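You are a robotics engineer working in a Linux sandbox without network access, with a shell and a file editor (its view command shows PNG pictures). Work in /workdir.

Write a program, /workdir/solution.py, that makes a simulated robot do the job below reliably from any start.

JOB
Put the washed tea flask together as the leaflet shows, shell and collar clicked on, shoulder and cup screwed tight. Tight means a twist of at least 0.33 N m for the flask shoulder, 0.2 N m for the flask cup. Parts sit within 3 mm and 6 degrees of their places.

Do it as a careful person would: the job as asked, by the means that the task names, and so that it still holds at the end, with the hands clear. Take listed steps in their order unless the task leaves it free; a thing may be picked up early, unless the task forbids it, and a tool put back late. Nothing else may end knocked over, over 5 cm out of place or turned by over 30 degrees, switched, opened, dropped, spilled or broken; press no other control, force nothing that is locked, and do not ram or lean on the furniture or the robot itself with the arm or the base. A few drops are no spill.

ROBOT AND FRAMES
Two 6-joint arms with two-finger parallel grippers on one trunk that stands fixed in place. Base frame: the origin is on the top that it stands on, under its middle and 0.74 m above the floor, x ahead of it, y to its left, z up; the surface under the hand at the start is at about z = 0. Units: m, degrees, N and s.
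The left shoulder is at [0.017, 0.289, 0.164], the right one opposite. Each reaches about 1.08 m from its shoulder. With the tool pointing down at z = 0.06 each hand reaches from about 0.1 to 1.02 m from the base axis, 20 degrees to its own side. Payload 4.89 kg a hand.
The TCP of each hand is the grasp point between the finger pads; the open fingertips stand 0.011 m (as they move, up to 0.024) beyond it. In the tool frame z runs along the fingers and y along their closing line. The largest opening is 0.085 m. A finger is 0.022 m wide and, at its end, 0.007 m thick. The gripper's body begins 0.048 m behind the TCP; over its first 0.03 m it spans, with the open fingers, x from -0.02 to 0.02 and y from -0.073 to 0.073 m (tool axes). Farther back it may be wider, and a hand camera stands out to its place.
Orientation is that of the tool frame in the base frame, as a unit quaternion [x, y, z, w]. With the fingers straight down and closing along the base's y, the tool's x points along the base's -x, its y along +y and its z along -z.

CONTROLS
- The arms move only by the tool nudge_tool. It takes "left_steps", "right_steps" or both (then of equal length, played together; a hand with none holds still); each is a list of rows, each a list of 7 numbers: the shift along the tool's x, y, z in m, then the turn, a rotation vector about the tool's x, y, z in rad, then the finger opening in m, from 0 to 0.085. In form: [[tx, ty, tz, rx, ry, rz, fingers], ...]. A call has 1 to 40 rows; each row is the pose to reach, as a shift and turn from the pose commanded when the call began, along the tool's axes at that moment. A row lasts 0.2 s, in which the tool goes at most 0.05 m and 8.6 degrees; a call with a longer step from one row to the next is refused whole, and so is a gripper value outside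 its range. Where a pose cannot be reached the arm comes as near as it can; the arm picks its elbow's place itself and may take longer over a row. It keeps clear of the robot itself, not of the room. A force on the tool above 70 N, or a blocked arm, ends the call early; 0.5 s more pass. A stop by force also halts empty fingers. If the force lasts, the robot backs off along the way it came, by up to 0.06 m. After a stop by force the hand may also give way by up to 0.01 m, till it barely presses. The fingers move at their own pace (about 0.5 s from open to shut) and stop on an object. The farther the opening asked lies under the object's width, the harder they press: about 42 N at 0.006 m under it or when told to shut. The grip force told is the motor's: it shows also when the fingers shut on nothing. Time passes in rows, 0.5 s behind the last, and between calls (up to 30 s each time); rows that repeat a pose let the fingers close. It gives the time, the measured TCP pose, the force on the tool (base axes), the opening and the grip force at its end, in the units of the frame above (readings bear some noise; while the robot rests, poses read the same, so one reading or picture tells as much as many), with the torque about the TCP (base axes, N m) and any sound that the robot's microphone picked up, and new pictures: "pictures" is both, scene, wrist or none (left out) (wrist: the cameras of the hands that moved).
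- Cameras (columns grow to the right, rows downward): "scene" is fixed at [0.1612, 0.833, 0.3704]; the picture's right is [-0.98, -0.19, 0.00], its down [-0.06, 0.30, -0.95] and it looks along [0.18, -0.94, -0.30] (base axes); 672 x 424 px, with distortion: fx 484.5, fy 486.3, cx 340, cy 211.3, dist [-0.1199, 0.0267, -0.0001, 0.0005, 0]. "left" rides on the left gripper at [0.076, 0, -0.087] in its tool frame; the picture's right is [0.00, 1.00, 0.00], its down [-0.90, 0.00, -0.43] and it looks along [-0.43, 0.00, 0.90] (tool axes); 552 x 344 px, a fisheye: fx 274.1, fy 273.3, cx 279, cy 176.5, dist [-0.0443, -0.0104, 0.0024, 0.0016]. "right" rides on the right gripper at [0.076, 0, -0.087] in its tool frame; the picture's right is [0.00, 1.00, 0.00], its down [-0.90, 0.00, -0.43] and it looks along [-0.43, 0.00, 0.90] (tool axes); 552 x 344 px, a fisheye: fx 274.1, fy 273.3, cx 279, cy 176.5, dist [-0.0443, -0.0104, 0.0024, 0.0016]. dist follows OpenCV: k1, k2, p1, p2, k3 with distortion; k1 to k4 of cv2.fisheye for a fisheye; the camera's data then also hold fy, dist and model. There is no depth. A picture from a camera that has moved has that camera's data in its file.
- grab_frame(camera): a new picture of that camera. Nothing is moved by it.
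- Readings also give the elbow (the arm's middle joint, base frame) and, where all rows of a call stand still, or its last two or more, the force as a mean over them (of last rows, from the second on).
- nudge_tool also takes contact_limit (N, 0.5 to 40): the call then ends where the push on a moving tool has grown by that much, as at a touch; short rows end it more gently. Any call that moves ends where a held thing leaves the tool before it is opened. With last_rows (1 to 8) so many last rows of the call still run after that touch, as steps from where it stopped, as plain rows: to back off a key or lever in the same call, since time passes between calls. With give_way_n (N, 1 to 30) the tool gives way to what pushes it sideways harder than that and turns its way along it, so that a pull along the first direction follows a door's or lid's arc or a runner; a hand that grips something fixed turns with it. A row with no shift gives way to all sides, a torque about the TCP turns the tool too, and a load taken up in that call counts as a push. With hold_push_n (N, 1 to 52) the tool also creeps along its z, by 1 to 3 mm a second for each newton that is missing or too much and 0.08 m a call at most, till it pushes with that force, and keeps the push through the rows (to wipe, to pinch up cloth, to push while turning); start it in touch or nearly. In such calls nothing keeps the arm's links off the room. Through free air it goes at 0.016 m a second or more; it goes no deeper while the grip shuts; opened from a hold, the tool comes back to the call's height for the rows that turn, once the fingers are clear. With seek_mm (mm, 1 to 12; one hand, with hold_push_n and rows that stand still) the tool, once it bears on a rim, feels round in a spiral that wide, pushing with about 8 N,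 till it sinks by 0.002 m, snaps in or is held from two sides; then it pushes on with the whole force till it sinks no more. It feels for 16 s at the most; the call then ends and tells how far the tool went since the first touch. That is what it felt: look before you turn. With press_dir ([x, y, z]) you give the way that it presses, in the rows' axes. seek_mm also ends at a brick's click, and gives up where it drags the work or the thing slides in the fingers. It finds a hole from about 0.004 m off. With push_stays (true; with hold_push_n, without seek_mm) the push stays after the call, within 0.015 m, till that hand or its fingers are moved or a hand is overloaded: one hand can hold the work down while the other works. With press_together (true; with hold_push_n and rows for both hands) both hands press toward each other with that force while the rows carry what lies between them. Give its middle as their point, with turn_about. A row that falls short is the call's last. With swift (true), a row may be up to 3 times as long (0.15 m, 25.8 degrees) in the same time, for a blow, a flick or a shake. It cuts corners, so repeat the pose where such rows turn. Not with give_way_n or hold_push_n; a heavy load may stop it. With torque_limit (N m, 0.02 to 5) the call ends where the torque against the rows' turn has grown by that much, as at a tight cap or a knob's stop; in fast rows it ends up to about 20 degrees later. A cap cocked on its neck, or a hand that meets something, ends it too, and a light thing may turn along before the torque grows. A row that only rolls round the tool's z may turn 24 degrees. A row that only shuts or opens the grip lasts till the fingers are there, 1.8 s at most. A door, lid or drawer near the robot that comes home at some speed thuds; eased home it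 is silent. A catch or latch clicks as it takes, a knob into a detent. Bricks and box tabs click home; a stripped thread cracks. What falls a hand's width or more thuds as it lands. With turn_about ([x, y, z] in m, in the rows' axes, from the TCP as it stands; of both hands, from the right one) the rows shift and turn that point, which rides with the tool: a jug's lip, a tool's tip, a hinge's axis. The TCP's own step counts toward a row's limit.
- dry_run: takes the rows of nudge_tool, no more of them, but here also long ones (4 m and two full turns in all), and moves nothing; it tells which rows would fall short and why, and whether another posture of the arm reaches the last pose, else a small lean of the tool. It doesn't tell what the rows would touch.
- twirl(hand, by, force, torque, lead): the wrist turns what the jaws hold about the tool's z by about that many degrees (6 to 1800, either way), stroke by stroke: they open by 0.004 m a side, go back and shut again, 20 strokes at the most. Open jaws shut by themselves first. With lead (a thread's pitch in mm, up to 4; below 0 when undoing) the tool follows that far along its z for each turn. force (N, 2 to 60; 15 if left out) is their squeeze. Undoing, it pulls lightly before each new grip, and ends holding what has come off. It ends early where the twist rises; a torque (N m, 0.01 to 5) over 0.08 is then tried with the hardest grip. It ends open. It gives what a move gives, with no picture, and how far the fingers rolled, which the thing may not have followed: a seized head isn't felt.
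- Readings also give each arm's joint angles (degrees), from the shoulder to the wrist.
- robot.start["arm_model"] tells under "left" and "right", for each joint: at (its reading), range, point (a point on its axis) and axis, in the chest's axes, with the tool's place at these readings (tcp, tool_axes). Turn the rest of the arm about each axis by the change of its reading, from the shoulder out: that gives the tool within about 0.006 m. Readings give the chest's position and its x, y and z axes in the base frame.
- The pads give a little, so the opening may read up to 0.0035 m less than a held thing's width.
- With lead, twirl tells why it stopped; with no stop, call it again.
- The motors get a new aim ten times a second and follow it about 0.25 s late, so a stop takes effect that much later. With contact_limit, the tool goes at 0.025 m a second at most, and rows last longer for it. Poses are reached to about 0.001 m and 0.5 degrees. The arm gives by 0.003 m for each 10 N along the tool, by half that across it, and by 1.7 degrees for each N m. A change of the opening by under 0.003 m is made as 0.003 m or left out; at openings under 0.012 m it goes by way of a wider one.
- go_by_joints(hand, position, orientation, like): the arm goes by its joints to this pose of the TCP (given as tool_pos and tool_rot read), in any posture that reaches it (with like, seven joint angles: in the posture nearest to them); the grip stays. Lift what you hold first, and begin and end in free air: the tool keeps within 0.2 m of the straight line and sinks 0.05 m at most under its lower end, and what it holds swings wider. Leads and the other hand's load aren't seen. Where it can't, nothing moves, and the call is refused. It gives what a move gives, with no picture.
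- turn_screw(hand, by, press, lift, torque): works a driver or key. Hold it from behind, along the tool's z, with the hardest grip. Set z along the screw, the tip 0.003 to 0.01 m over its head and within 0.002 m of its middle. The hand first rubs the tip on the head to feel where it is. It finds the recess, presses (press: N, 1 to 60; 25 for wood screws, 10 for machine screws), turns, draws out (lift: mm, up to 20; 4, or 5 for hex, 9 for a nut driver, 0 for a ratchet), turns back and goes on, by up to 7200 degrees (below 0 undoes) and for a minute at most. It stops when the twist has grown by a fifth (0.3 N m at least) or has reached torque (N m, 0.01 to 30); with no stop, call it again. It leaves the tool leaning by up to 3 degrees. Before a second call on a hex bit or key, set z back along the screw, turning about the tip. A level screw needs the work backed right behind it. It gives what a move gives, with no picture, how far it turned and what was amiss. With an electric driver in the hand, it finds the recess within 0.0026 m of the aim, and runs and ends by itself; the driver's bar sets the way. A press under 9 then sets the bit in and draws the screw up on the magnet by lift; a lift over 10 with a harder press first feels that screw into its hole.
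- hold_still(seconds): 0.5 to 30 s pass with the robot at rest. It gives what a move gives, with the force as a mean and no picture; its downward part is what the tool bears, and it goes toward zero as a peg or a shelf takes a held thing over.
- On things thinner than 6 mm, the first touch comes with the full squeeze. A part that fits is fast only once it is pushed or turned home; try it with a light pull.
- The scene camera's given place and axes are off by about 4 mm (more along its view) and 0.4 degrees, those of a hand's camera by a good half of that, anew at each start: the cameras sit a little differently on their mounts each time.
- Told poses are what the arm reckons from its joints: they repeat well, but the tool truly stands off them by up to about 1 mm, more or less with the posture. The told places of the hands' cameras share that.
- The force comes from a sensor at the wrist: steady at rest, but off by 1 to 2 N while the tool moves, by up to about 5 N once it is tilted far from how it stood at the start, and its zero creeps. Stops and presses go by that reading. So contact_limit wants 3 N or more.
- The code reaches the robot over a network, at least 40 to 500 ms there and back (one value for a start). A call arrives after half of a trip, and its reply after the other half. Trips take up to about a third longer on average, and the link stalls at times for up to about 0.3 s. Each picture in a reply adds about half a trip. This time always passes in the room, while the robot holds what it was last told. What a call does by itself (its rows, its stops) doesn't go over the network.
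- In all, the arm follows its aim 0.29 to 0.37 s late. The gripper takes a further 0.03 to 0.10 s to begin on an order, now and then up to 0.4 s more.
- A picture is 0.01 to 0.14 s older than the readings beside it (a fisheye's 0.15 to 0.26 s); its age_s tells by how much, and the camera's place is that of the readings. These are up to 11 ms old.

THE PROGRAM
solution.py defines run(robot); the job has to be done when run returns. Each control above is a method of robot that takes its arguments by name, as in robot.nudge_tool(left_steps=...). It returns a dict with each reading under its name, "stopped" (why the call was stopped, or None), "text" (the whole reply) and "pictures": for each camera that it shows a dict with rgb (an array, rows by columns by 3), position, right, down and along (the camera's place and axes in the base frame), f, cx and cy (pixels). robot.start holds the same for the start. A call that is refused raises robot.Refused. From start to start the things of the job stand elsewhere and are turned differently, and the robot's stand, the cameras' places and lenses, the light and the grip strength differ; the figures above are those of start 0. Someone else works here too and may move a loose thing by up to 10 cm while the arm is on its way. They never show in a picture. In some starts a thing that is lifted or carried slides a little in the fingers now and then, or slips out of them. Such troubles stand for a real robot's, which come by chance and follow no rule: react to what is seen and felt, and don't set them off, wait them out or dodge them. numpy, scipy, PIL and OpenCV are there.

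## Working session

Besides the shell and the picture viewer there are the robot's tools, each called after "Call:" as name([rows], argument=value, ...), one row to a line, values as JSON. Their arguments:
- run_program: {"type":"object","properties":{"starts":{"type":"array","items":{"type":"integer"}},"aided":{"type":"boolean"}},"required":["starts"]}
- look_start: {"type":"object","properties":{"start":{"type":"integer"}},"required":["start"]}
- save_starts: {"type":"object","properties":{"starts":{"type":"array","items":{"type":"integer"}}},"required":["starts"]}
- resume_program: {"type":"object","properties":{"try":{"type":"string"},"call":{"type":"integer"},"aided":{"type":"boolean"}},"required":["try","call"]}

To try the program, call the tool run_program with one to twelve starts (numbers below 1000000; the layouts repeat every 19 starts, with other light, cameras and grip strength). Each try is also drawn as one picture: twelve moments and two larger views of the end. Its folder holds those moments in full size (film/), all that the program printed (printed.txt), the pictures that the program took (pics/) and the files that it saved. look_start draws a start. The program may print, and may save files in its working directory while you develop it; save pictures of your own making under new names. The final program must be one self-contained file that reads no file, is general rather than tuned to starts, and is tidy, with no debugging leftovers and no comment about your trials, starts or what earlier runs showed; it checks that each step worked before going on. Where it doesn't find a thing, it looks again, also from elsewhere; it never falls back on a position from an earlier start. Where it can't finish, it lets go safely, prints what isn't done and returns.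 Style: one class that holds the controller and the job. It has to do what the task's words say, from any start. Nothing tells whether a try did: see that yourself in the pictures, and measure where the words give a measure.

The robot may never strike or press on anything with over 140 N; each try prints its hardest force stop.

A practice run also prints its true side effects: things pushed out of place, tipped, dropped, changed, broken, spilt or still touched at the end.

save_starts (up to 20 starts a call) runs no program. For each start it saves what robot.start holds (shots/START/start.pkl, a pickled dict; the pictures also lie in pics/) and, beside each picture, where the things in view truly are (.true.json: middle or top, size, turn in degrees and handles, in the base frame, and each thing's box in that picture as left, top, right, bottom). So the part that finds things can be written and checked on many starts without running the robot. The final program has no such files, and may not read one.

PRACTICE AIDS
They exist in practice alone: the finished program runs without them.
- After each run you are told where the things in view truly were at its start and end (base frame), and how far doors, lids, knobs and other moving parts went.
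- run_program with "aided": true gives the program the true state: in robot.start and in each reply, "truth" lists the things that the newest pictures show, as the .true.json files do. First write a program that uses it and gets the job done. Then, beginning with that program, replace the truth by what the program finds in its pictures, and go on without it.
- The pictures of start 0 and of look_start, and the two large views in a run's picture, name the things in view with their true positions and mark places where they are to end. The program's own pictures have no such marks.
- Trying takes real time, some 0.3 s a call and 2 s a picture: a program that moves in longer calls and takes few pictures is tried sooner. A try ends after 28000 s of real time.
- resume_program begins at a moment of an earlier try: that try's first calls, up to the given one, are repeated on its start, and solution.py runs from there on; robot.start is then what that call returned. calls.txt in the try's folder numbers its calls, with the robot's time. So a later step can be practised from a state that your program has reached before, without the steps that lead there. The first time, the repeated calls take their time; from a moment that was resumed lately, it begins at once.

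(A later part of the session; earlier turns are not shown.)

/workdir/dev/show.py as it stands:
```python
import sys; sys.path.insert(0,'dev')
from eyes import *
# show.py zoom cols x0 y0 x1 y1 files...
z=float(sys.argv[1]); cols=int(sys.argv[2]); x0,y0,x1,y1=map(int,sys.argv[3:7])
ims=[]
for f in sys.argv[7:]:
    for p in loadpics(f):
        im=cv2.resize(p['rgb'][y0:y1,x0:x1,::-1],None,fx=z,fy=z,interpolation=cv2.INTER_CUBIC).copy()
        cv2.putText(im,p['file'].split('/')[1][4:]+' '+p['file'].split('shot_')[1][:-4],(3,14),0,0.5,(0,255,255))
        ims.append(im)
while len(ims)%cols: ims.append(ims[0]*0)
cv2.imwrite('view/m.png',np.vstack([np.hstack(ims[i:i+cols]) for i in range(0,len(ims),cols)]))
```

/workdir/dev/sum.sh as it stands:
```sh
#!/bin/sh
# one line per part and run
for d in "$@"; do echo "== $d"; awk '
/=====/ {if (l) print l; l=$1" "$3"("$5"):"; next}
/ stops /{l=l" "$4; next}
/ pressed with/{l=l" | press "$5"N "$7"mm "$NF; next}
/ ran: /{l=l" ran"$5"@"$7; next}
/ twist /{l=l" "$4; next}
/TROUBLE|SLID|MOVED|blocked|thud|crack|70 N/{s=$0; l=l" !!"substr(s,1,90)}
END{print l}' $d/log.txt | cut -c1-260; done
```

Call:
run_program(starts=[141,151,152,153,154,155,156,157,158,159,160,161], aided=true)

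```text
start 141: the program ran to its end; ended at 1146 s after 612 calls; force stops 0; side effects: none; picture: runs/049_start141/film.png
truly, at the start (base frame, m): flask foot middle [0.34, -0.083, 0.01], turned -88.0 degrees; liner pad middle [0.314, 0.036, 0.014], turned 25.0 degrees; flask liner middle [0.415, 0.13, 0.097], turned 125.0 degrees; neck seal middle [0.314, 0.139, 0.01], turned 81.0 degrees; tea strainer middle [0.472, 0.234, 0.035], turned 158.0 degrees; flask cork middle [0.412, 0.257, 0.02], turned -106.0 degrees; flask shell middle [0.432, -0.276, 0.072], turned -87.0 degrees; flask shoulder middle [0.295, -0.253, 0.039], turned -87.0 degrees; pouring collar middle [0.287, -0.368, 0.012], turned -87.0 degrees; flask cup middle [0.396, -0.402, 0.039], turned -49.0 degrees; tea flask leaflet middle [0.693, -0.077, 0.133], turned -91.0 degrees; grey draining tray middle [0.385, -0.332, 0.006], turned -87.0 degrees; grey draining tray middle [0.4, 0.165, 0.007], turned -90.0 degrees
truly, at the end (base frame, m): flask foot middle [0.345, -0.082, 0.01], turned -109.0 degrees; flask liner middle [0.345, -0.081, 0.112], turned 98.0 degrees; tea strainer middle [0.345, -0.081, 0.193], turned 162.0 degrees; flask cork middle [0.345, -0.081, 0.223], turned -111.0 degrees; flask shell middle [0.325, -0.073, 0.078], turned 156.0 degrees; flask shoulder middle [0.345, -0.082, 0.17], turned -104.0 degrees; pouring collar middle [0.345, -0.082, 0.202], turned -106.0 degrees; flask cup middle [0.345, -0.082, 0.213], turned 138.0 degrees; grey draining tray middle [0.385, -0.333, 0.006], turned -87.0 degrees; grey draining tray middle [0.4, 0.165, 0.007], turned -90.0 degrees; purple towel middle [0.345, 0.588, 0.015], its own corners [[0.396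, 0.549, 0.001], [0.368, 0.641, 0.001], [0.264, 0.679, 0.002], [0.306, 0.432, 0.012]], 44% lying open
The shoulder is screwed on with 0.51 N m.
The cup is screwed on with 0.31 N m.
The flask is put together.

start 151: the program ran to its end; ended at 1073 s after 581 calls; force stops 0; side effects: none; picture: runs/049_start151/film.png
truly, at the start (base frame, m): flask foot middle [0.344, -0.079, 0.01], turned -84.0 degrees; liner pad middle [0.309, 0.064, 0.014], turned -86.0 degrees; flask liner middle [0.484, -0.081, 0.093], turned 29.0 degrees; neck seal middle [0.289, 0.285, 0.01], turned -88.0 degrees; tea strainer middle [0.435, 0.316, 0.035], turned -141.0 degrees; flask cork middle [0.346, 0.223, 0.02], turned 155.0 degrees; flask shell middle [0.424, -0.272, 0.072], turned 84.0 degrees; flask shoulder middle [0.261, -0.279, 0.039], turned -82.0 degrees; pouring collar middle [0.261, -0.395, 0.012], turned -82.0 degrees; flask cup middle [0.378, -0.452, 0.039], turned -42.0 degrees; grey draining tray middle [0.356, -0.352, 0.006], turned -82.0 degrees; tea flask leaflet middle [0.691, -0.087, 0.133], turned -92.0 degrees; grey draining tray middle [0.393, 0.17, 0.007], turned -86.0 degrees
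truly, at the end (base frame, m): flask foot middle [0.343, -0.08, 0.01], turned -85.0 degrees; flask liner middle [0.344, -0.079, 0.112], turned 34.0 degrees; tea strainer middle [0.344, -0.08, 0.193], turned -142.0 degrees; flask cork middle [0.344, -0.08, 0.223], turned 157.0 degrees; flask shell middle [0.322, -0.079, 0.078], turned 179.0 degrees; flask shoulder middle [0.343, -0.08, 0.17], turned -78.0 degrees; pouring collar middle [0.343, -0.08, 0.202], turned -91.0 degrees; flask cup middle [0.343, -0.08, 0.213], turned 149.0 degrees; grey draining tray middle [0.356, -0.352, 0.006], turned -82.0 degrees; grey draining tray middle [0.393, 0.17, 0.007], turned -86.0 degrees; purple towel middle [0.345, 0.588, 0.015], its own corners [[0.396, 0.549, 0.001], [0.367, 0.641, 0.001], [0.263, 0.679, 0.002], [0.306, 0.433, 0.012]], 44% lying open
The shoulder is screwed on with 0.50 N m.
The cup is screwed on with 0.35 N m.
The flask is put together.

start 152: the program ran to its end; ended at 957 s after 575 calls; force stops 0; side effects: none; picture: runs/049_start152/film.png
truly, at the start (base frame, m): flask foot middle [0.287, -0.057, 0.01], turned -96.0 degrees; liner pad middle [0.26, 0.115, 0.014], turned -90.0 degrees; flask liner middle [0.457, -0.023, 0.093], turned 5.0 degrees; neck seal middle [0.341, 0.32, 0.01], turned 156.0 degrees; tea strainer middle [0.337, 0.239, 0.035], turned -88.0 degrees; flask cork middle [0.387, 0.253, 0.02], turned -75.0 degrees; flask shell middle [0.397, -0.238, 0.072], turned -81.0 degrees; flask shoulder middle [0.209, -0.228, 0.039], turned -87.0 degrees; pouring collar middle [0.201, -0.344, 0.012], turned -87.0 degrees; flask cup middle [0.329, -0.405, 0.039], turned -13.0 degrees; tea flask leaflet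 middle [0.64, -0.016, 0.133], turned -92.0 degrees; grey draining tray middle [0.35, 0.215, 0.007], turned -90.0 degrees; grey draining tray middle [0.299, -0.308, 0.006], turned -87.0 degrees
truly, at the end (base frame, m): flask foot middle [0.288, -0.057, 0.01], turned -101.0 degrees; flask liner middle [0.288, -0.057, 0.112], turned 4.0 degrees; tea strainer middle [0.288, -0.057, 0.193], turned -85.0 degrees; flask cork middle [0.288, -0.057, 0.223], turned -78.0 degrees; flask shell middle [0.267, -0.055, 0.078], turned 175.0 degrees; flask shoulder middle [0.288, -0.057, 0.17], turned -89.0 degrees; pouring collar middle [0.288, -0.057, 0.202], turned -101.0 degrees; flask cup middle [0.288, -0.057, 0.213], turned 171.0 degrees; grey draining tray middle [0.299, -0.308, 0.006], turned -87.0 degrees; grey draining tray middle [0.35, 0.215, 0.007], turned -90.0 degrees
The shoulder is screwed on with 0.50 N m.
The cup is screwed on with 0.33 N m.
The flask is put together.

start 153: the program ran to its end; ended at 1036 s after 586 calls; force stops 0; side effects: none; picture: runs/049_start153/film.png
truly, at the start (base frame, m): flask foot middle [0.288, -0.08, 0.01], turned 175.0 degrees; liner pad middle [0.25, 0.067, 0.014], turned -88.0 degrees; flask liner middle [0.365, 0.051, 0.097], turned 125.0 degrees; neck seal middle [0.418, 0.287, 0.01], turned 88.0 degrees; tea strainer middle [0.311, 0.169, 0.035], turned 60.0 degrees; flask cork middle [0.311, 0.23, 0.02], turned 79.0 degrees; flask shell middle [0.398, -0.286, 0.072], turned -33.0 degrees; flask shoulder middle [0.236, -0.264, 0.039], turned -87.0 degrees; pouring collar middle [0.227, -0.38, 0.012], turned -87.0 degrees; flask cup middle [0.334, -0.434, 0.039], turned -67.0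 degrees; grey draining tray middle [0.337, 0.17, 0.007], turned -88.0 degrees; tea flask leaflet middle [0.63, -0.15, 0.133], turned -90.0 degrees; grey draining tray middle [0.325, -0.345, 0.006], turned -87.0 degrees
truly, at the end (base frame, m): flask foot middle [0.289, -0.081, 0.01], turned 171.0 degrees; flask liner middle [0.29, -0.081, 0.112], turned 128.0 degrees; tea strainer middle [0.289, -0.081, 0.193], turned 59.0 degrees; flask cork middle [0.289, -0.081, 0.223], turned 76.0 degrees; flask shell middle [0.268, -0.078, 0.078], turned 174.0 degrees; flask shoulder middle [0.289, -0.081, 0.17], turned -77.0 degrees; pouring collar middle [0.289, -0.081, 0.202], turned -103.0 degrees; flask cup middle [0.289, -0.081, 0.213], turned 122.0 degrees; grey draining tray middle [0.325, -0.345, 0.006], turned -87.0 degrees; grey draining tray middle [0.337, 0.17, 0.007], turned -88.0 degrees; tea flask leaflet middle [0.63, -0.15, 0.133], turned -90.0 degrees; purple towel middle [0.295, 0.588, 0.015], its own corners [[0.346, 0.549, 0.001], [0.317, 0.641, 0.001], [0.213, 0.679, 0.002], [0.256, 0.433, 0.012]], 44% lying open
[233.9] SLID shell 6.4
The shoulder is screwed on with 0.50 N m.
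[839.3] SLID cork 2.4
The cup is screwed on with 0.34 N m.
The flask is put together.

start 154: the program ran to its end; ended at 943 s after 569 calls; force stops 0; side effects: none; picture: runs/049_start154/film.png
truly, at the start (base frame, m): flask foot middle [0.35, 0.068, 0.01], turned -95.0 degrees; liner pad middle [0.371, 0.197, 0.014], turned 92.0 degrees; flask liner middle [0.495, 0.21, 0.097], turned 96.0 degrees; neck seal middle [0.489, 0.326, 0.01], turned 78.0 degrees; tea strainer middle [0.301, 0.421, 0.035], turned -77.0 degrees; flask cork middle [0.378, 0.372, 0.02], turned 7.0 degrees; flask shell middle [0.43, -0.122, 0.072], turned -1.0 degrees; flask shoulder middle [0.293, -0.09, 0.039], turned -91.0 degrees; pouring collar middle [0.277, -0.205, 0.012], turned -91.0 degrees; flask cup middle [0.424, -0.304, 0.039], turned -169.0 degrees; tea flask leaflet middle [0.691, 0.063, 0.133], turned -88.0 degrees; grey draining tray middle [0.4, 0.315, 0.007], turned -90.0 degrees; grey draining tray middle [0.377, -0.176, 0.006], turned -91.0 degrees
truly, at the end (base frame, m): flask foot middle [0.35, 0.069, 0.01], turned -94.0 degrees; flask liner middle [0.351, 0.068, 0.112], turned 93.0 degrees; tea strainer middle [0.351, 0.068, 0.193], turned -93.0 degrees; flask cork middle [0.351, 0.068, 0.223], turned -1.0 degrees; flask shell middle [0.329, 0.068, 0.078], turned -180.0 degrees; flask shoulder middle [0.35, 0.069, 0.17], turned -76.0 degrees; pouring collar middle [0.35, 0.069, 0.202], turned -92.0 degrees; flask cup middle [0.35, 0.069, 0.213], turned 18.0 degrees; grey draining tray middle [0.4, 0.315, 0.007], turned -90.0 degrees; grey draining tray middle [0.377, -0.176, 0.006], turned -91.0 degrees
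[217.4] SLID shell 5.2
The shoulder is screwed on with 0.52 N m.
The cup is screwed on with 0.31 N m.
The flask is put together.

start 155: the program ran to its end; ended at 1043 s after 609 calls; force stops 0; side effects: none; picture: runs/049_start155/film.png
truly, at the start (base frame, m): flask foot middle [0.251, -0.074, 0.01], turned -86.0 degrees; liner pad middle [0.192, 0.072, 0.014], turned 10.0 degrees; flask liner middle [0.315, 0.13, 0.097], turned 48.0 degrees; neck seal middle [0.19, 0.288, 0.01], turned 132.0 degrees; tea strainer middle [0.264, 0.29, 0.035], turned 53.0 degrees; flask cork middle [0.191, 0.216, 0.02], turned -164.0 degrees; flask shell middle [0.394, -0.225, 0.072], turned -158.0 degrees; flask shoulder middle [0.215, -0.24, 0.039], turned -90.0 degrees; pouring collar middle [0.2, -0.355, 0.012], turned -90.0 degrees; flask cup middle [0.324, -0.431, 0.039], turned 175.0 degrees; tea flask leaflet middle [0.594, -0.058, 0.133], turned -91.0 degrees; grey draining tray middle [0.3, 0.165, 0.007], turned -90.0 degrees; grey draining tray middle [0.3, -0.325, 0.006], turned -90.0 degrees
truly, at the end (base frame, m): flask foot middle [0.253, -0.076, 0.01], turned -88.0 degrees; flask liner middle [0.253, -0.076, 0.112], turned 49.0 degrees; tea strainer middle [0.253, -0.077, 0.193], turned 56.0 degrees; flask cork middle [0.254, -0.077, 0.223], turned -166.0 degrees; flask shell middle [0.232, -0.074, 0.078], turned 174.0 degrees; flask shoulder middle [0.253, -0.076, 0.17], turned -89.0 degrees; pouring collar middle [0.253, -0.076, 0.201], turned -144.0 degrees; flask cup middle [0.253, -0.076, 0.213], turned 4.0 degrees; grey draining tray middle [0.3, -0.325, 0.006], turned -90.0 degrees; grey draining tray middle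 [0.3, 0.165, 0.007], turned -90.0 degrees; purple towel middle [0.245, 0.588, 0.015], its own corners [[0.296, 0.549, 0.001], [0.267, 0.641, 0.001], [0.163, 0.679, 0.002], [0.206, 0.433, 0.012]], 44% lying open
[395.4] MOVED seal [0.191, 0.287, 0.011] -> [0.28, 0.197, 0.01] tilt 0 (locate_seal)
The shoulder is screwed on with 0.54 N m.
The cup is screwed on with 0.35 N m.
The flask is put together.

start 156: the program ran to its end; ended at 1155 s after 655 calls; force stops 0; side effects: none; picture: runs/049_start156/film.png
truly, at the start (base frame, m): flask foot middle [0.355, 0.022, 0.01], turned -94.0 degrees; liner pad middle [0.31, 0.165, 0.014], turned -90.0 degrees; flask liner middle [0.517, 0.025, 0.093], turned -62.0 degrees; neck seal middle [0.504, 0.261, 0.01], turned 159.0 degrees; tea strainer middle [0.369, 0.247, 0.035], turned -14.0 degrees; flask cork middle [0.387, 0.31, 0.02], turned -115.0 degrees; flask shell middle [0.468, -0.145, 0.072], turned 173.0 degrees; flask shoulder middle [0.306, -0.145, 0.039], turned -87.0 degrees; pouring collar middle [0.297, -0.261, 0.012], turned -87.0 degrees; flask cup middle [0.371, -0.349, 0.039], turned 132.0 degrees; grey draining tray middle [0.4, 0.265, 0.007], turned -90.0 degrees; tea flask leaflet middle [0.69, -0.006, 0.133], turned -89.0 degrees; grey draining tray middle [0.395, -0.226, 0.006], turned -87.0 degrees
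truly, at the end (base frame, m): flask foot middle [0.357, 0.023, 0.01], turned -97.0 degrees; flask liner middle [0.357, 0.023, 0.112], turned -70.0 degrees; tea strainer middle [0.357, 0.023, 0.193], turned -16.0 degrees; flask cork middle [0.358, 0.023, 0.223], turned -99.0 degrees; flask shell middle [0.336, 0.025, 0.078], turned 177.0 degrees; flask shoulder middle [0.357, 0.023, 0.17], turned -86.0 degrees; pouring collar middle [0.357, 0.023, 0.202], turned -75.0 degrees; flask cup middle [0.357, 0.023, 0.213], turned -34.0 degrees; grey draining tray middle [0.4, 0.265, 0.007], turned -90.0 degrees; grey draining tray middle [0.395, -0.226, 0.006], turned -87.0 degrees
[205.4] MOVED shell [0.468, -0.145, 0.072] -> [0.431, -0.189, 0.072] tilt 0 (pick_shell)
[205.4] TROUBLE the shell is no longer where it was
Trying again because the shell is no longer where it was.
[206.8] TRUTH shell [0.431, -0.189, 0.072] tilt 0
[348.0] SLID shell 10.4
The shoulder is screwed on with 0.53 N m.
The cup is screwed on with 0.31 N m.
The flask is put together.

start 157: the program ran to its end; ended at 1141 s after 581 calls; force stops 0; side effects: none; picture: runs/049_start157/film.png
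truly, at the start (base frame, m): flask foot middle [0.371, 0.005, 0.01], turned -110.0 degrees; liner pad middle [0.344, 0.129, 0.014], turned -19.0 degrees; flask liner middle [0.514, 0.124, 0.097], turned -58.0 degrees; neck seal middle [0.365, 0.263, 0.01], turned 24.0 degrees; tea strainer middle [0.479, 0.278, 0.035], turned -45.0 degrees; flask cork middle [0.417, 0.379, 0.02], turned 39.0 degrees; flask shell middle [0.442, -0.2, 0.072], turned -56.0 degrees; flask shoulder middle [0.277, -0.159, 0.039], turned -92.0 degrees; pouring collar middle [0.257, -0.273, 0.012], turned -92.0 degrees; flask cup middle [0.384, -0.353, 0.039], turned 104.0 degrees; tea flask leaflet middle [0.68, -0.008, 0.133], turned -89.0 degrees; grey draining tray middle [0.392, 0.254, 0.007], turned -90.0 degrees; grey draining tray middle [0.359, -0.248, 0.006], turned -92.0 degrees
truly, at the end (base frame, m): flask foot middle [0.371, 0.005, 0.01], turned -116.0 degrees; flask liner middle [0.371, 0.006, 0.112], turned -62.0 degrees; tea strainer middle [0.371, 0.006, 0.193], turned -47.0 degrees; flask cork middle [0.371, 0.006, 0.223], turned 41.0 degrees; flask shell middle [0.35, 0.008, 0.078], turned 172.0 degrees; flask shoulder middle [0.371, 0.005, 0.17], turned -98.0 degrees; pouring collar middle [0.371, 0.005, 0.201], turned -136.0 degrees; flask cup middle [0.371, 0.005, 0.213], turned -72.0 degrees; grey draining tray middle [0.392, 0.254, 0.007], turned -90.0 degrees; grey draining tray middle [0.359, -0.248, 0.006], turned -92.0 degrees
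The shoulder is screwed on with 0.56 N m.
The cup is screwed on with 0.34 N m.
The flask is put together.

start 158: the program ran to its end; ended at 976 s after 569 calls; force stops 0; side effects: none; picture: runs/049_start158/film.png
truly, at the start (base frame, m): flask foot middle [0.336, 0.054, 0.01], turned -90.0 degrees; liner pad middle [0.325, 0.189, 0.014], turned -40.0 degrees; flask liner middle [0.472, 0.059, 0.093], turned -87.0 degrees; neck seal middle [0.474, 0.44, 0.01], turned 173.0 degrees; tea strainer middle [0.294, 0.448, 0.035], turned -26.0 degrees; flask cork middle [0.367, 0.309, 0.02], turned -42.0 degrees; flask shell middle [0.462, -0.107, 0.072], turned -136.0 degrees; flask shoulder middle [0.315, -0.09, 0.039], turned -90.0 degrees; pouring collar middle [0.3, -0.205, 0.012], turned -90.0 degrees; flask cup middle [0.431, -0.298, 0.039], turned 121.0 degrees; tea flask leaflet middle [0.685, 0.07, 0.133], turned -90.0 degrees; grey draining tray middle [0.394, 0.311, 0.007], turned -89.0 degrees; grey draining tray middle [0.4, -0.175, 0.006], turned -90.0 degrees
truly, at the end (base frame, m): flask foot middle [0.341, 0.056, 0.01], turned -115.0 degrees; flask liner middle [0.34, 0.055, 0.112], turned -116.0 degrees; tea strainer middle [0.341, 0.056, 0.193], turned -34.0 degrees; flask cork middle [0.341, 0.056, 0.223], turned -39.0 degrees; flask shell middle [0.322, 0.065, 0.078], turned 155.0 degrees; flask shoulder middle [0.341, 0.056, 0.17], turned -143.0 degrees; pouring collar middle [0.341, 0.056, 0.202], turned -88.0 degrees; flask cup middle [0.341, 0.056, 0.213], turned -53.0 degrees; grey draining tray middle [0.394, 0.311, 0.007], turned -89.0 degrees; grey draining tray middle [0.4, -0.175, 0.006],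 turned -90.0 degrees
The shoulder is screwed on with 0.51 N m.
[577.3] MOVED foot [0.336, 0.054, 0.01] -> [0.34, 0.055, 0.01] tilt 0 (locate_foot)
The cup is screwed on with 0.30 N m.
The flask is put together.

start 159: the program ran to its end; ended at 1156 s after 585 calls; force stops 0; side effects: none; picture: runs/049_start159/film.png
truly, at the start (base frame, m): flask foot middle [0.354, -0.024, 0.01], turned -92.0 degrees; liner pad middle [0.27, 0.11, 0.014], turned -79.0 degrees; flask liner middle [0.503, -0.04, 0.093], turned 113.0 degrees; neck seal middle [0.366, 0.346, 0.01], turned -83.0 degrees; tea strainer middle [0.445, 0.338, 0.035], turned 26.0 degrees; flask cork middle [0.323, 0.232, 0.02], turned -42.0 degrees; flask shell middle [0.434, -0.25, 0.072], turned -99.0 degrees; flask shoulder middle [0.305, -0.199, 0.039], turned -99.0 degrees; pouring collar middle [0.273, -0.31, 0.012], turned -99.0 degrees; flask cup middle [0.441, -0.407, 0.039], turned 70.0 degrees; tea flask leaflet middle [0.69, -0.037, 0.133], turned -90.0 degrees; grey draining tray middle [0.4, 0.215, 0.007], turned -90.0 degrees; grey draining tray middle [0.377, -0.296, 0.006], turned -99.0 degrees
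truly, at the end (base frame, m): flask foot middle [0.358, -0.023, 0.01], turned -123.0 degrees; flask liner middle [0.357, -0.023, 0.112], turned 87.0 degrees; tea strainer middle [0.357, -0.023, 0.193], turned 16.0 degrees; flask cork middle [0.357, -0.023, 0.223], turned -39.0 degrees; flask shell middle [0.34, -0.011, 0.078], turned 147.0 degrees; flask shoulder middle [0.358, -0.023, 0.17], turned -118.0 degrees; pouring collar middle [0.358, -0.023, 0.202], turned -129.0 degrees; flask cup middle [0.358, -0.023, 0.213], turned -107.0 degrees; grey draining tray middle [0.377, -0.296, 0.006], turned -99.0 degrees; grey draining tray middle [0.4, 0.215, 0.007], turned -90.0 degrees; purple towel middle [0.345, 0.638, 0.015], its own corners [[0.396, 0.599, 0.001], [0.367, 0.691, 0.001], [0.263, 0.729, 0.002], [0.305, 0.483, 0.012]], 44% lying open
The shoulder is screwed on with 0.53 N m.
The cup is screwed on with 0.32 N m.
The flask is put together.

start 160: the program ran to its end; ended at 1166 s after 639 calls; force stops 0; side effects: none; picture: runs/049_start160/film.png
truly, at the start (base frame, m): flask foot middle [0.34, -0.083, 0.01], turned -88.0 degrees; liner pad middle [0.314, 0.036, 0.014], turned 26.0 degrees; flask liner middle [0.415, 0.13, 0.097], turned 125.0 degrees; neck seal middle [0.314, 0.139, 0.01], turned 81.0 degrees; tea strainer middle [0.472, 0.234, 0.035], turned 158.0 degrees; flask cork middle [0.412, 0.257, 0.02], turned -106.0 degrees; flask shell middle [0.432, -0.276, 0.072], turned -87.0 degrees; flask shoulder middle [0.295, -0.253, 0.039], turned -87.0 degrees; pouring collar middle [0.287, -0.368, 0.012], turned -87.0 degrees; flask cup middle [0.397, -0.402, 0.039], turned -48.0 degrees; grey draining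 tray middle [0.385, -0.332, 0.006], turned -87.0 degrees; tea flask leaflet middle [0.693, -0.076, 0.133], turned -91.0 degrees; grey draining tray middle [0.4, 0.165, 0.007], turned -90.0 degrees
truly, at the end (base frame, m): flask foot middle [0.341, -0.083, 0.01], turned -85.0 degrees; flask liner middle [0.34, -0.082, 0.112], turned 121.0 degrees; tea strainer middle [0.34, -0.082, 0.193], turned 152.0 degrees; flask cork middle [0.34, -0.082, 0.223], turned -111.0 degrees; flask shell middle [0.32, -0.083, 0.078], turned -180.0 degrees; flask shoulder middle [0.341, -0.083, 0.17], turned -80.0 degrees; pouring collar middle [0.341, -0.083, 0.202], turned -101.0 degrees; flask cup middle [0.341, -0.083, 0.213], turned 133.0 degrees; grey draining tray middle [0.385, -0.332, 0.006], turned -87.0 degrees; grey draining tray middle [0.4, 0.165, 0.007], turned -90.0 degrees; purple towel middle [0.345, 0.588, 0.015], its own corners [[0.396, 0.549, 0.001], [0.367, 0.641, 0.001], [0.263, 0.679, 0.002], [0.306, 0.433, 0.012]], 44% lying open
[214.7] MOVED shell [0.432, -0.276, 0.072] -> [0.485, -0.32, 0.072] tilt 0 (pick_shell)
[214.7] TROUBLE the shell is no longer where it was
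Trying again because the shell is no longer where it was.
[216.1] TRUTH shell [0.485, -0.32, 0.072] tilt 0
The shoulder is screwed on with 0.50 N m.
The cup is screwed on with 0.34 N m.
The flask is put together.

start 161: the program ran to its end; ended at 972 s after 574 calls; force stops 0; side effects: none; picture: runs/049_start161/film.png
truly, at the start (base frame, m): flask foot middle [0.301, 0.031, 0.01], turned -88.0 degrees; liner pad middle [0.341, 0.163, 0.014], turned -165.0 degrees; flask liner middle [0.435, -0.015, 0.093], turned -1.0 degrees; neck seal middle [0.301, 0.306, 0.01], turned -94.0 degrees; tea strainer middle [0.439, 0.25, 0.035], turned 89.0 degrees; flask cork middle [0.339, 0.379, 0.02], turned -99.0 degrees; flask shell middle [0.444, -0.165, 0.072], turned 70.0 degrees; flask shoulder middle [0.267, -0.173, 0.039], turned -90.0 degrees; pouring collar middle [0.252, -0.288, 0.012], turned -90.0 degrees; flask cup middle [0.406, -0.346, 0.039], turned -78.0 degrees; tea flask leaflet middle [0.688, 0.063, 0.133], turned -87.0 degrees; grey draining tray middle [0.39, 0.267, 0.007], turned -89.0 degrees; grey draining tray middle [0.352, -0.258, 0.006], turned -90.0 degrees
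truly, at the end (base frame, m): flask foot middle [0.303, 0.03, 0.01], turned -91.0 degrees; flask liner middle [0.303, 0.03, 0.112], turned -6.0 degrees; tea strainer middle [0.304, 0.03, 0.193], turned 89.0 degrees; flask cork middle [0.304, 0.029, 0.223], turned -105.0 degrees; flask shell middle [0.282, 0.03, 0.078], turned 179.0 degrees; flask shoulder middle [0.303, 0.03, 0.17], turned -96.0 degrees; pouring collar middle [0.303, 0.03, 0.202], turned -127.0 degrees; flask cup middle [0.303, 0.03, 0.213], turned 111.0 degrees; grey draining tray middle [0.39, 0.267, 0.007], turned -89.0 degrees; grey draining tray middle [0.352, -0.258, 0.006], turned -90.0 degrees
[222.5] SLID shell 10.0
The shoulder is screwed on with 0.52 N m.
The cup is screwed on with 0.34 N m.
The flask is put together.
```

```bash
cd /workdir; dev/sum.sh runs/049* | grep -E "==|shoulder|cup" | cut -c1-200; grep "shoulder twist" runs/049_start159/log.txt | cut -c1-150; dev/sum.sh runs/049* | grep -vE "==|shoulder|cup" | awk '{n=0; for(i=3;i<=NF&&$i!="|";i++) n++; if (n>2) print}' | cut -c1-200
```

```text
== runs/049_start141
[468.0] shoulder(253): 0.0 ran0.07@-144.5 ran0.01@-144.9 ran-0.16@5.5 0.25 0.37 0.38 0.45 0.51 | press 0.3N -0.5mm False
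[976.0] cup(533): -0.0 ran0.03@-144.6 ran-0.21@-88.0 0.27 0.31 | press 0.7N -0.3mm False
== runs/049_start151
[439.4] shoulder(248): 3.6 0.9 ran0.06@-145.0 ran0.10@-144.8 ran-0.17@23.9 0.41 0.50 | press 0.9N 0.3mm False
[901.1] cup(500): 0.4 ran0.05@-144.9 ran-0.18@-84.4 0.27 0.29 0.30 0.35 | press 2.0N 0.4mm False
== runs/049_start152
[400.2] shoulder(248): 0.2 ran0.08@-144.5 ran0.08@-144.6 ran-0.20@25.2 0.34 0.35 0.46 0.50 | press 1.6N -0.6mm False
[800.4] cup(495): 0.3 ran0.04@-144.8 ran-0.22@-87.7 0.28 0.30 0.20 0.33 | press 1.4N -0.4mm False
== runs/049_start153
[434.4] shoulder(256): 0.2 ran0.08@-144.7 ran0.06@-145.0 ran-0.16@27.4 0.32 0.35 0.44 0.47 0.50 | press 0.2N -0.4mm False
[865.1] cup(506): 0.2 ran0.02@-145.0 ran-0.17@-86.5 0.24 0.19 0.13 0.28 0.34 | press 0.8N -0.3mm False
== runs/049_start154
[394.9] shoulder(248): 0.3 ran0.05@-144.7 ran0.05@-144.9 ran-0.20@23.4 0.48 0.52 | press 1.3N -0.4mm False
[792.8] cup(488): -0.1 ran0.04@-145.1 ran-0.19@-86.7 0.21 0.00 0.20 0.27 0.31 | press 1.0N -0.3mm False
== runs/049_start155
[456.1] shoulder(277): 0.2 ran0.05@-144.8 ran0.08@-144.8 ran-0.19@28.0 0.32 0.38 0.44 0.49 0.54 | press 1.2N 0.3mm False
[883.2] cup(529): 0.2 ran0.05@-144.8 ran-0.22@-88.4 0.28 0.35 | press 1.5N 0.3mm False
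== runs/049_start156
[537.4] shoulder(314): 0.5 ran0.07@-144.8 ran0.07@-144.6 ran-0.18@26.4 0.31 0.35 0.42 0.48 0.53 | press 1.1N 0.0mm False
[994.8] cup(575): 0.4 ran0.02@-144.7 ran-0.17@-86.9 0.31 | press 1.2N 0.2mm False
== runs/049_start157
[481.0] shoulder(258): 0.2 ran0.07@-144.8 ran0.09@-144.8 ran-0.20@24.9 0.44 0.48 0.56 | press 1.3N 0.0mm False
[959.6] cup(502): 0.4 ran0.02@-144.6 ran-0.17@-89.8 0.25 0.28 0.34 | press 1.3N 0.3mm False
== runs/049_start158
[396.3] shoulder(247): 0.7 ran0.06@-145.1 ran0.02@-144.6 ran-0.18@5.9 0.35 0.38 0.43 0.51 | press 0.7N 0.0mm False
[810.1] cup(485): 0.1 ran0.01@-144.8 ran-0.14@-85.1 0.23 0.26 0.27 0.26 0.30 | press 1.6N -0.0mm False
== runs/049_start159
[477.4] shoulder(248): 0.4 ran0.05@-145.0 ran0.03@-144.9 ran-0.20@0.9 0.39 0.44 0.49 0.53 | press 0.9N 0.4mm False
[970.6] cup(503): 0.2 ran0.03@-144.6 ran-0.15@-86.0 0.24 0.21 0.20 0.27 0.28 0.32 | press 0.7N 0.4mm False
== runs/049_start160
[557.8] shoulder(316): 0.2 ran0.05@-144.6 ran0.09@-145.0 ran-0.15@23.7 0.40 0.44 0.50 | press 1.4N -0.3mm False
[999.3] cup(560): 0.5 ran0.04@-144.9 ran-0.22@-87.2 0.29 0.29 0.34 | press 1.9N -0.1mm False
== runs/049_start161
[397.3] shoulder(247): 2.9 ran0.07@-145.0 ran0.06@-144.8 ran-0.10@26.0 0.29 0.34 0.41 0.45 0.52 | press 1.5N -0.2mm False
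[807.8] cup(493): 0.5 ran0.04@-145.1 ran-0.17@-84.6 0.26 0.25 0.25 0.30 0.34 | press 1.1N -0.1mm False
[660.0] shoulder twist 0.39 yaw -4.7 at [355.2 -22.2 198.7] push 26.8
[661.6] shoulder twist 0.44 yaw -7.5 at [355.3 -22.  198.7] push 29.2
[663.1] shoulder twist 0.49 yaw -10.3 at [355.4 -22.  198.6] push 29.0
[664.7] shoulder twist 0.53 yaw -13.4 at [355.5 -21.9 198.6] push 31.2
[667.7] collar(340): 7.8 7.7 9.5 10.4 2.0 | press 25.0N -1.3mm True
[169.3] shell(91): !![233.9] SLID shell 6.4 1.0 | press 25.8N -0.8mm True
[783.1] cork(455): !![839.3] SLID cork 2.4 -0.8 | press 8.5N -0.7mm False
[159.8] shell(90): !![217.4] SLID shell 5.2 0.6 | press 25.5N -1.0mm True
[338.4] seal(195): !![395.4] MOVED seal [0.191, 0.287, 0.011] -> [0.28, 0.197, 0.01] tilt 0 (locate_seal) -0.2 | press 11.4N -1.4mm False
[164.7] shell(91): !![205.4] MOVED shell [0.468, -0.145, 0.072] -> [0.431, -0.189, 0.072] tilt 0 (pick_shell) !![205.4] TROUBLE the shell is no longer where it was !![348.0] SLID shell 10.4 1.1 | pres
[728.0] collar(402): 6.6 6.9 -0.1 | press 25.5N -0.8mm True
[572.4] collar(332): !![577.3] MOVED foot [0.336, 0.054, 0.01] -> [0.34, 0.055, 0.01] tilt 0 (locate_foot) -0.2 | press 25.7N -0.8mm True
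[172.2] shell(91): !![214.7] MOVED shell [0.432, -0.276, 0.072] -> [0.485, -0.32, 0.072] tilt 0 (pick_shell) !![214.7] TROUBLE the shell is no longer where it was 1.4 | press 25.4N -0.7mm True
[160.4] shell(90): !![222.5] SLID shell 10.0 0.0 | press 26.4N -0.5mm True
```

```bash
cd /workdir; grep -l -E "collar stops 7.8" runs/049*/log.txt; for f in $(grep -l -E "collar stops (7.8|6.6)" runs/049*/log.txt); do echo $f; awk '/===== collar/,/===== strainer/' $f | grep -E "error|held|stops|slide|offset foot" | cut -c1-170; done; for n in pad shell liner seal shoulder collar strainer cork cup; do echo -n "$n: "; for f in runs/04[069]*/log.txt; do grep -c "$n stops" $f; done | sort -n | uniq -c | awk '{printf "%sx%s ", $1, $2}'; echo; done
```

```text
runs/049_start141/log.txt
runs/049_start141/log.txt
[681.9] offset foot [-0.  -0.1  0. ] support 0.57
[681.9] offset foot [-0.   0.2  0. ] support 0.46
[681.9] locate error right foot [-0.3 -0.6  0. ] mount [-2.2 -0.2  0.9 -5.2  1.7  1.7]
[696.0] locate error right collar [-0.3 -0.4  0. ] mount [-2.2 -0.1  1.  -5.2  1.6  1.6]
[714.6] held collar true-believed [-0.3  0.5 -0.1] tilt 1 w 0.0511 gf 36.7
[724.3] offset foot [0.2 0.2 0. ] support 0.45
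[728.3] slide collar [0. 0.] merit 0.63 from 0.63
[728.3] held collar true-believed [-0.6  0.1 -0.1] tilt 1 w 0.0509 gf 35.0
[736.3] collar stops 7.8 mm over its rest, off [-0.3  0. ]
[737.6] slide collar [-0.4  0. ] merit 0.48 from 0.47
[737.6] held collar true-believed [-1.5  0.5  2. ] tilt 5 w 0.0504 gf 34.0
[746.5] collar stops 7.7 mm over its rest, off [ 1.1 -0.7]
[747.8] slide collar [0. 0.] merit 0.47 from 0.47
[747.8] held collar true-believed [-1.1  1.4  3.7] tilt 7 w 0.0504 gf 33.9
[756.5] collar stops 9.5 mm over its rest, off [0.5 0.4]
[757.8] slide collar [0. 0.] merit 0.47 from 0.47
[757.8] held collar true-believed [-1.5  1.4  4.6] tilt 7 w 0.0504 gf 33.8
[766.9] collar stops 10.4 mm over its rest, off [0.1 0.3]
[768.2] slide collar [0. 0.] merit 0.45 from 0.45
[768.2] held collar true-believed [-0.9  1.3  4.3] tilt 7 w 0.0504 gf 34.1
[776.6] collar stops 2.0 mm over its rest, off [-0.3 -0.6]
[794.7]    right [] stopped in row 2 (right hand): the held thing left the tool; the comma at [0.3444, -0.0823, 0.2307] w 0.0456 gf 0.2
runs/049_start156/log.txt
[741.5] offset foot [ 0.   0.2 -0. ] support 0.55
[741.5] offset foot [-0.1 -0.2  0. ] support 0.44
[741.5] locate error right foot [0.1 0.4 0. ] mount [ 1.2  2.7 -0.7 -3.8  6.3  1. ]
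[756.0] locate error right collar [-0.2  0.   0. ] mount [ 1.2  2.6 -0.7 -3.8  6.3  1. ]
[772.8] held collar true-believed [-0.2  0.6 -0. ] tilt 0 w 0.0508 gf 35.2
[781.9] offset foot [-0.4  0.   0. ] support 0.46
[785.5] slide collar [0. 0.] merit 0.73 from 0.73
[785.5] held collar true-believed [-0.5  0.   0.1] tilt 1 w 0.0508 gf 35.7
[793.1] collar stops 6.6 mm over its rest, off [0.1 0.3]
[794.2] slide collar [0. 0.] merit 0.70 from 0.70
[794.2] held collar true-believed [0.2 0.3 0.8] tilt 1 w 0.0504 gf 35.4
[802.2] collar stops 6.9 mm over its rest, off [ 0.9 -0.1]
[803.3] slide collar [0.  0.8] merit 0.68 from 0.67
[803.3] held collar true-believed [-0.1 -0.3  0.6] tilt 3 w 0.0504 gf 35.5
[813.2] collar stops -0.1 mm over its rest, off [0.2 0.5]
[831.0]    right [] stopped in row 3 (right hand): the held thing left the tool; the comma at [0.3574, 0.0225, 0.2496] w 0.0464 gf 0.2
pad: 28x1 
shell: 2x0 26x1 
liner: 2x0 23x1 3x2 
seal: 3x0 22x1 3x2 
shoulder: 3x0 23x1 1x2 1x3 
collar: 3x0 21x1 1x2 1x3 1x5 1x7 
strainer: 3x0 25x1 
cork: 3x0 25x1 
cup: 3x0 25x1 
```

```bash
cd /workdir; cat > dev/marg.py <<'E'
import sys,re,collections,numpy as np
D=collections.defaultdict(list)
for d in sys.argv[1:]:
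    stage='start'; cand=None
    for l in open(d+'/log.txt'):
        if '=====' in l: stage=l.split()[2]
        m=re.search(r'located (\w+) support \[(.*?)\]',l)
        if m: D['loc '+m[1]+('@'+stage if m[1]=='foot' else '')].append((max(map(float,m[2].split(','))),d[-3:]))
        m=re.search(r'offset (\w+) .* support (\S+)',l)
        if m: D['off '+m[1]+('@'+stage if m[1]=='foot' else '')].append((float(m[2]),d[-3:]))
        m=re.search(r'candidate (\w+)',l)
        if m: cand=m[1]
        m=re.search(r'fitted .* (\S+)$',l)
        if m: D['find '+cand].append((float(m[1]),d[-3:]))
for k in sorted(D):
    v=sorted(D[k]); print(f'{k:20s} n={len(v):3d} med={v[len(v)//2][0]:.2f} low',' '.join(f'{a:.2f}({b})' for a,b in v[:4]))
E
python dev/marg.py runs/046* runs/049*
```

```text
find collar          n= 26 med=0.55 low 0.37(133) 0.41(136) 0.43(152) 0.46(136)
find cork            n= 27 med=0.92 low 0.86(128) 0.86(136) 0.87(136) 0.87(155)
find cup             n= 27 med=0.54 low 0.47(133) 0.48(154) 0.49(157) 0.50(136)
find foot            n= 22 med=0.82 low 0.74(133) 0.74(134) 0.74(153) 0.76(161)
find liner           n= 26 med=0.53 low 0.39(157) 0.40(131) 0.43(135) 0.47(141)
find pad             n= 22 med=0.90 low 0.81(133) 0.81(141) 0.82(135) 0.84(134)
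find seal            n= 26 med=0.96 low 0.77(135) 0.79(136) 0.81(136) 0.81(155)
find shell           n= 25 med=0.68 low 0.49(133) 0.50(157) 0.57(158) 0.59(131)
find shoulder        n= 26 med=0.81 low 0.63(133) 0.64(153) 0.73(157) 0.74(158)
find strainer        n= 26 med=0.62 low 0.37(126) 0.37(126) 0.38(141) 0.40(135)
loc collar           n= 22 med=0.69 low 0.55(157) 0.59(133) 0.60(158) 0.62(141)
loc cork             n= 23 med=0.83 low 0.72(141) 0.73(138) 0.75(126) 0.78(128)
loc cup              n= 44 med=0.63 low 0.47(133) 0.49(157) 0.51(153) 0.52(154)
loc foot@collar      n= 22 med=0.51 low 0.42(151) 0.42(161) 0.45(134) 0.46(128)
loc foot@cork        n= 23 med=0.66 low 0.49(126) 0.52(136) 0.53(135) 0.60(135)
loc foot@cup         n= 22 med=0.71 low 0.53(157) 0.54(128) 0.57(153) 0.59(136)
loc foot@liner       n= 24 med=0.85 low 0.42(141) 0.73(128) 0.78(141) 0.80(133)
loc foot@pad         n= 22 med=0.76 low 0.70(152) 0.71(134) 0.72(160) 0.73(151)
loc foot@seal        n= 22 med=0.60 low 0.49(141) 0.50(126) 0.50(135) 0.51(157)
loc foot@shell       n= 25 med=0.75 low 0.71(155) 0.72(128) 0.72(134) 0.72(151)
loc foot@shoulder    n= 22 med=0.85 low 0.66(128) 0.71(133) 0.77(153) 0.79(131)
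loc foot@strainer    n= 22 med=0.61 low 0.48(155) 0.52(126) 0.57(136) 0.58(135)
loc liner            n= 23 med=0.60 low 0.45(141) 0.51(136) 0.53(155) 0.54(135)
loc pad              n= 22 med=0.87 low 0.76(156) 0.80(131) 0.81(141) 0.82(135)
loc seal             n= 24 med=0.93 low 0.87(141) 0.90(126) 0.91(151) 0.92(132)
loc shell            n= 25 med=0.74 low 0.48(126) 0.61(156) 0.65(133) 0.67(126)
loc shoulder         n= 44 med=0.63 low 0.53(153) 0.54(151) 0.56(126) 0.56(154)
loc strainer         n= 22 med=0.66 low 0.46(158) 0.53(135) 0.57(154) 0.59(128)
off collar           n= 66 med=0.67 low 0.41(157) 0.46(158) 0.50(133) 0.50(141)
off cork             n= 69 med=0.80 low 0.04(135) 0.65(141) 0.67(141) 0.68(126)
off cup              n=110 med=0.59 low 0.29(133) 0.32(153) 0.34(157) 0.36(131)
off foot@collar      n= 66 med=0.47 low 0.32(161) 0.33(153) 0.37(133) 0.37(135)
off foot@cork        n= 68 med=0.64 low 0.43(126) 0.49(136) 0.50(126) 0.50(160)
off foot@cup         n= 66 med=0.69 low 0.41(157) 0.53(128) 0.54(128) 0.54(153)
off foot@liner       n= 70 med=0.83 low 0.23(141) 0.34(141) 0.44(136) 0.45(135)
off foot@pad         n= 88 med=0.70 low 0.40(152) 0.40(159) 0.43(126) 0.43(133)
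off foot@seal        n= 66 med=0.58 low 0.42(126) 0.44(133) 0.44(141) 0.45(133)
off foot@shell       n= 72 med=0.72 low 0.46(133) 0.57(137) 0.57(156) 0.58(158)
off foot@shoulder    n= 66 med=0.85 low 0.56(133) 0.63(128) 0.63(153) 0.69(131)
off foot@strainer    n= 66 med=0.61 low 0.37(155) 0.48(126) 0.50(155) 0.53(135)
off liner            n= 69 med=0.55 low 0.30(131) 0.34(157) 0.35(128) 0.35(138)
off pad              n= 66 med=0.85 low 0.71(141) 0.73(161) 0.76(126) 0.77(134)
off seal             n= 72 med=0.89 low 0.78(152) 0.79(132) 0.79(151) 0.79(158)
off shell            n= 75 med=0.69 low 0.04(160) 0.06(126) 0.11(156) 0.39(133)
off shoulder         n=110 med=0.62 low 0.50(126) 0.51(153) 0.53(158) 0.54(126)
off strainer         n= 66 med=0.70 low 0.34(154) 0.39(154) 0.45(135) 0.46(158)
```

```bash
cd /workdir; awk '/===== liner/,/===== seal/' runs/049_start141/log.txt | cut -c1-170 | head -50; awk '/===== liner/,/===== seal/' runs/049_start141/log.txt | grep -m2 "shot"
```

```text
[273.5] ===== liner call 143
[283.9] shot 29 locate_foot
[292.6] shot 30 locate_foot
[292.6] located foot support [0.78] by [0.2 0.7 0. ]
[292.6] offset foot [ 0.1 -0.1  0. ] support 0.85
[292.6] offset foot [-0.1  0.1  0. ] support 0.64
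[292.6] locate error left foot [-0.2  0.3  0. ] mount [ 0.8 -2.6 -2.6  1.1  2.8  4.4]
[298.2] shot 31 locate_liner
[305.8] shot 32 locate_liner
[305.8] located liner support [0.45, 0.3] by [-0.8  0.2 -0. ]
[305.8] offset liner [-0.1  0.1 -0. ] support 0.50
[305.8] offset liner [ 0.1 -0.2  0. ] support 0.41
[305.8] locate error left liner [-0.1 -0.3 -0. ] mount [ 0.8 -2.6 -2.6  1.1  2.8  4.4]
[316.6] shot 33 pick_liner
[316.6] offset liner [ 0.3 -0.1  0. ] support 0.43
[323.2] shot 34 see_grip_liner
[323.2] held liner true-believed [-0.1  0.1 -0. ] tilt 0 w 0.0319 gf 36.2
[331.3] shot 35 line_up_liner
[331.3] offset foot [ 0.  -0.9 -0. ] support 0.23
[336.4] shot 36 locate_foot
[344.9] shot 37 locate_foot
[344.9] located foot support [0.42] by [ 0.2 -0.2 -0. ]
[344.9] offset foot [ 0.1  0.1 -0. ] support 0.51
[344.9] offset foot [ 0.1 -0.3 -0. ] support 0.34
[344.9] locate error left foot [-0.1  0.1 -0. ] mount [ 0.8 -2.6 -2.6  1.1  2.8  4.4]
[352.5] shot 38 line_up_liner
[352.5] slide liner [0. 0.] merit 0.69 from 0.69
[352.5] held liner true-believed [ 0.6 -0.9  0.5] tilt 0 w 0.0319 gf 36.9
[367.0] liner stops 0.5 mm over its rest, off [0.3 0.8]
[379.9] liner pressed with 0.7 N, -0.7 mm over its seat, clicked False
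[381.6] ===== seal call 203
[283.9] shot 29 locate_foot
[292.6] shot 30 locate_foot
```

```bash
cd /workdir; python dev/show.py 1 2 0 0 552 344 'runs/049_start141/shot_030*' 'runs/049_start141/shot_035*' 'runs/049_start141/shot_036*' 'runs/049_start141/shot_037*'; cat dev/eyes.py | head -50
```

```text
import cv2, numpy as np, glob, pickle
from scipy.spatial.transform import Rotation
np.set_printoptions(linewidth=200,suppress=True,precision=2)
MM=1e-3; UP=np.array([0,0,1.])
def circle(a): return np.stack([np.cos(a),np.sin(a),0*a],-1)
def fingertip(w): return np.sqrt(0.0567**2-(w/2-0.0055)**2)-0.032
def loadpics(pat):
    out=[]
    for f in sorted(glob.glob(pat)):
        p=pickle.load(open(f,'rb')); p['file']=f
        p['rgb']=cv2.imdecode(p['rgb'],1)
        p['axes']=Rotation.from_matrix(np.stack([p['right'],p['down'],p['along']],1)).as_matrix()
        p['image']=cv2.GaussianBlur(p['rgb'].astype(np.float32),(0,0),0.6)
        p['tool']=(np.array(p['pos']),Rotation.from_quat(p['rot']))
        out.append(p)
    return out
def truth(p,n):
    for t in p['truth']:
        if t['name'].endswith(n):
            c=np.array([*t['centre'][:2],t['foot_top_z'][0]])
            if n=='shell': c=c-0.021*circle(np.radians(t['yaw']))
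            return c
def project(p,P,mount):
    l=(P-p['position'])@p['axes']-mount[:3]
    l=l-np.cross(mount[3:],l)
    r=np.hypot(l[...,0],l[...,1]); th=np.arctan2(r,l[...,2])
    s=th*np.polyval([*p['dist'][::-1],1],th*th)/np.maximum(r,1e-9)
    return l[...,:2]*s[...,None]*[p['f'],p['fy']]+[p['cx'],p['cy']]
def sample(img,uv):
    uv=uv.astype(np.float32)
    return cv2.remap(img,uv.reshape(len(uv),-1,2),None,cv2.INTER_CUBIC,borderMode=cv2.BORDER_REPLICATE).reshape(*uv.shape[:-1],-1)
CAM=np.array([0.076,0,-0.087])
def in_view(p,P,uv):
    h,w=p['image'].shape[:2]
    ok=(uv[...,0]>30)&(uv[...,0]<w-30)&(uv[...,1]>4)&(uv[...,1]<h-20)
    pos,rot=p['tool']
    ray=(P-pos)@rot.as_matrix()-CAM
    tip=fingertip(p['w'])
    for x in (0.013,0.0,-0.013):
        t=(x-CAM[0])/np.minimum(ray[...,0],-1e-6)
        y=np.abs(ray[...,1]*t)-p['w']/2; back=tip+0.003-CAM[2]-ray[...,2]*t
        ok&=~((t<1)&(back>0)&(((y>-0.003)&(y<0.013+0.6*back))|(back>0.045)))
    return ok
def unhidden(p,circles,pts,place,rot):
    """pts: (circle, sector, 3) in the part's own axes; circles: (r (negative for inner), z)"""
    eye=rot.inv().apply(p['position']-place)
    ok=np.ones(pts.shape[:2],bool)
    for r,z in circles:
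        t=(z-pts[...,2])/(eye[2]-pts[...,2])
        rr=np.linalg.norm(pts[...,:2]+t[...,None]*(eye[:2]-pts[...,:2]),axis=-1)
```

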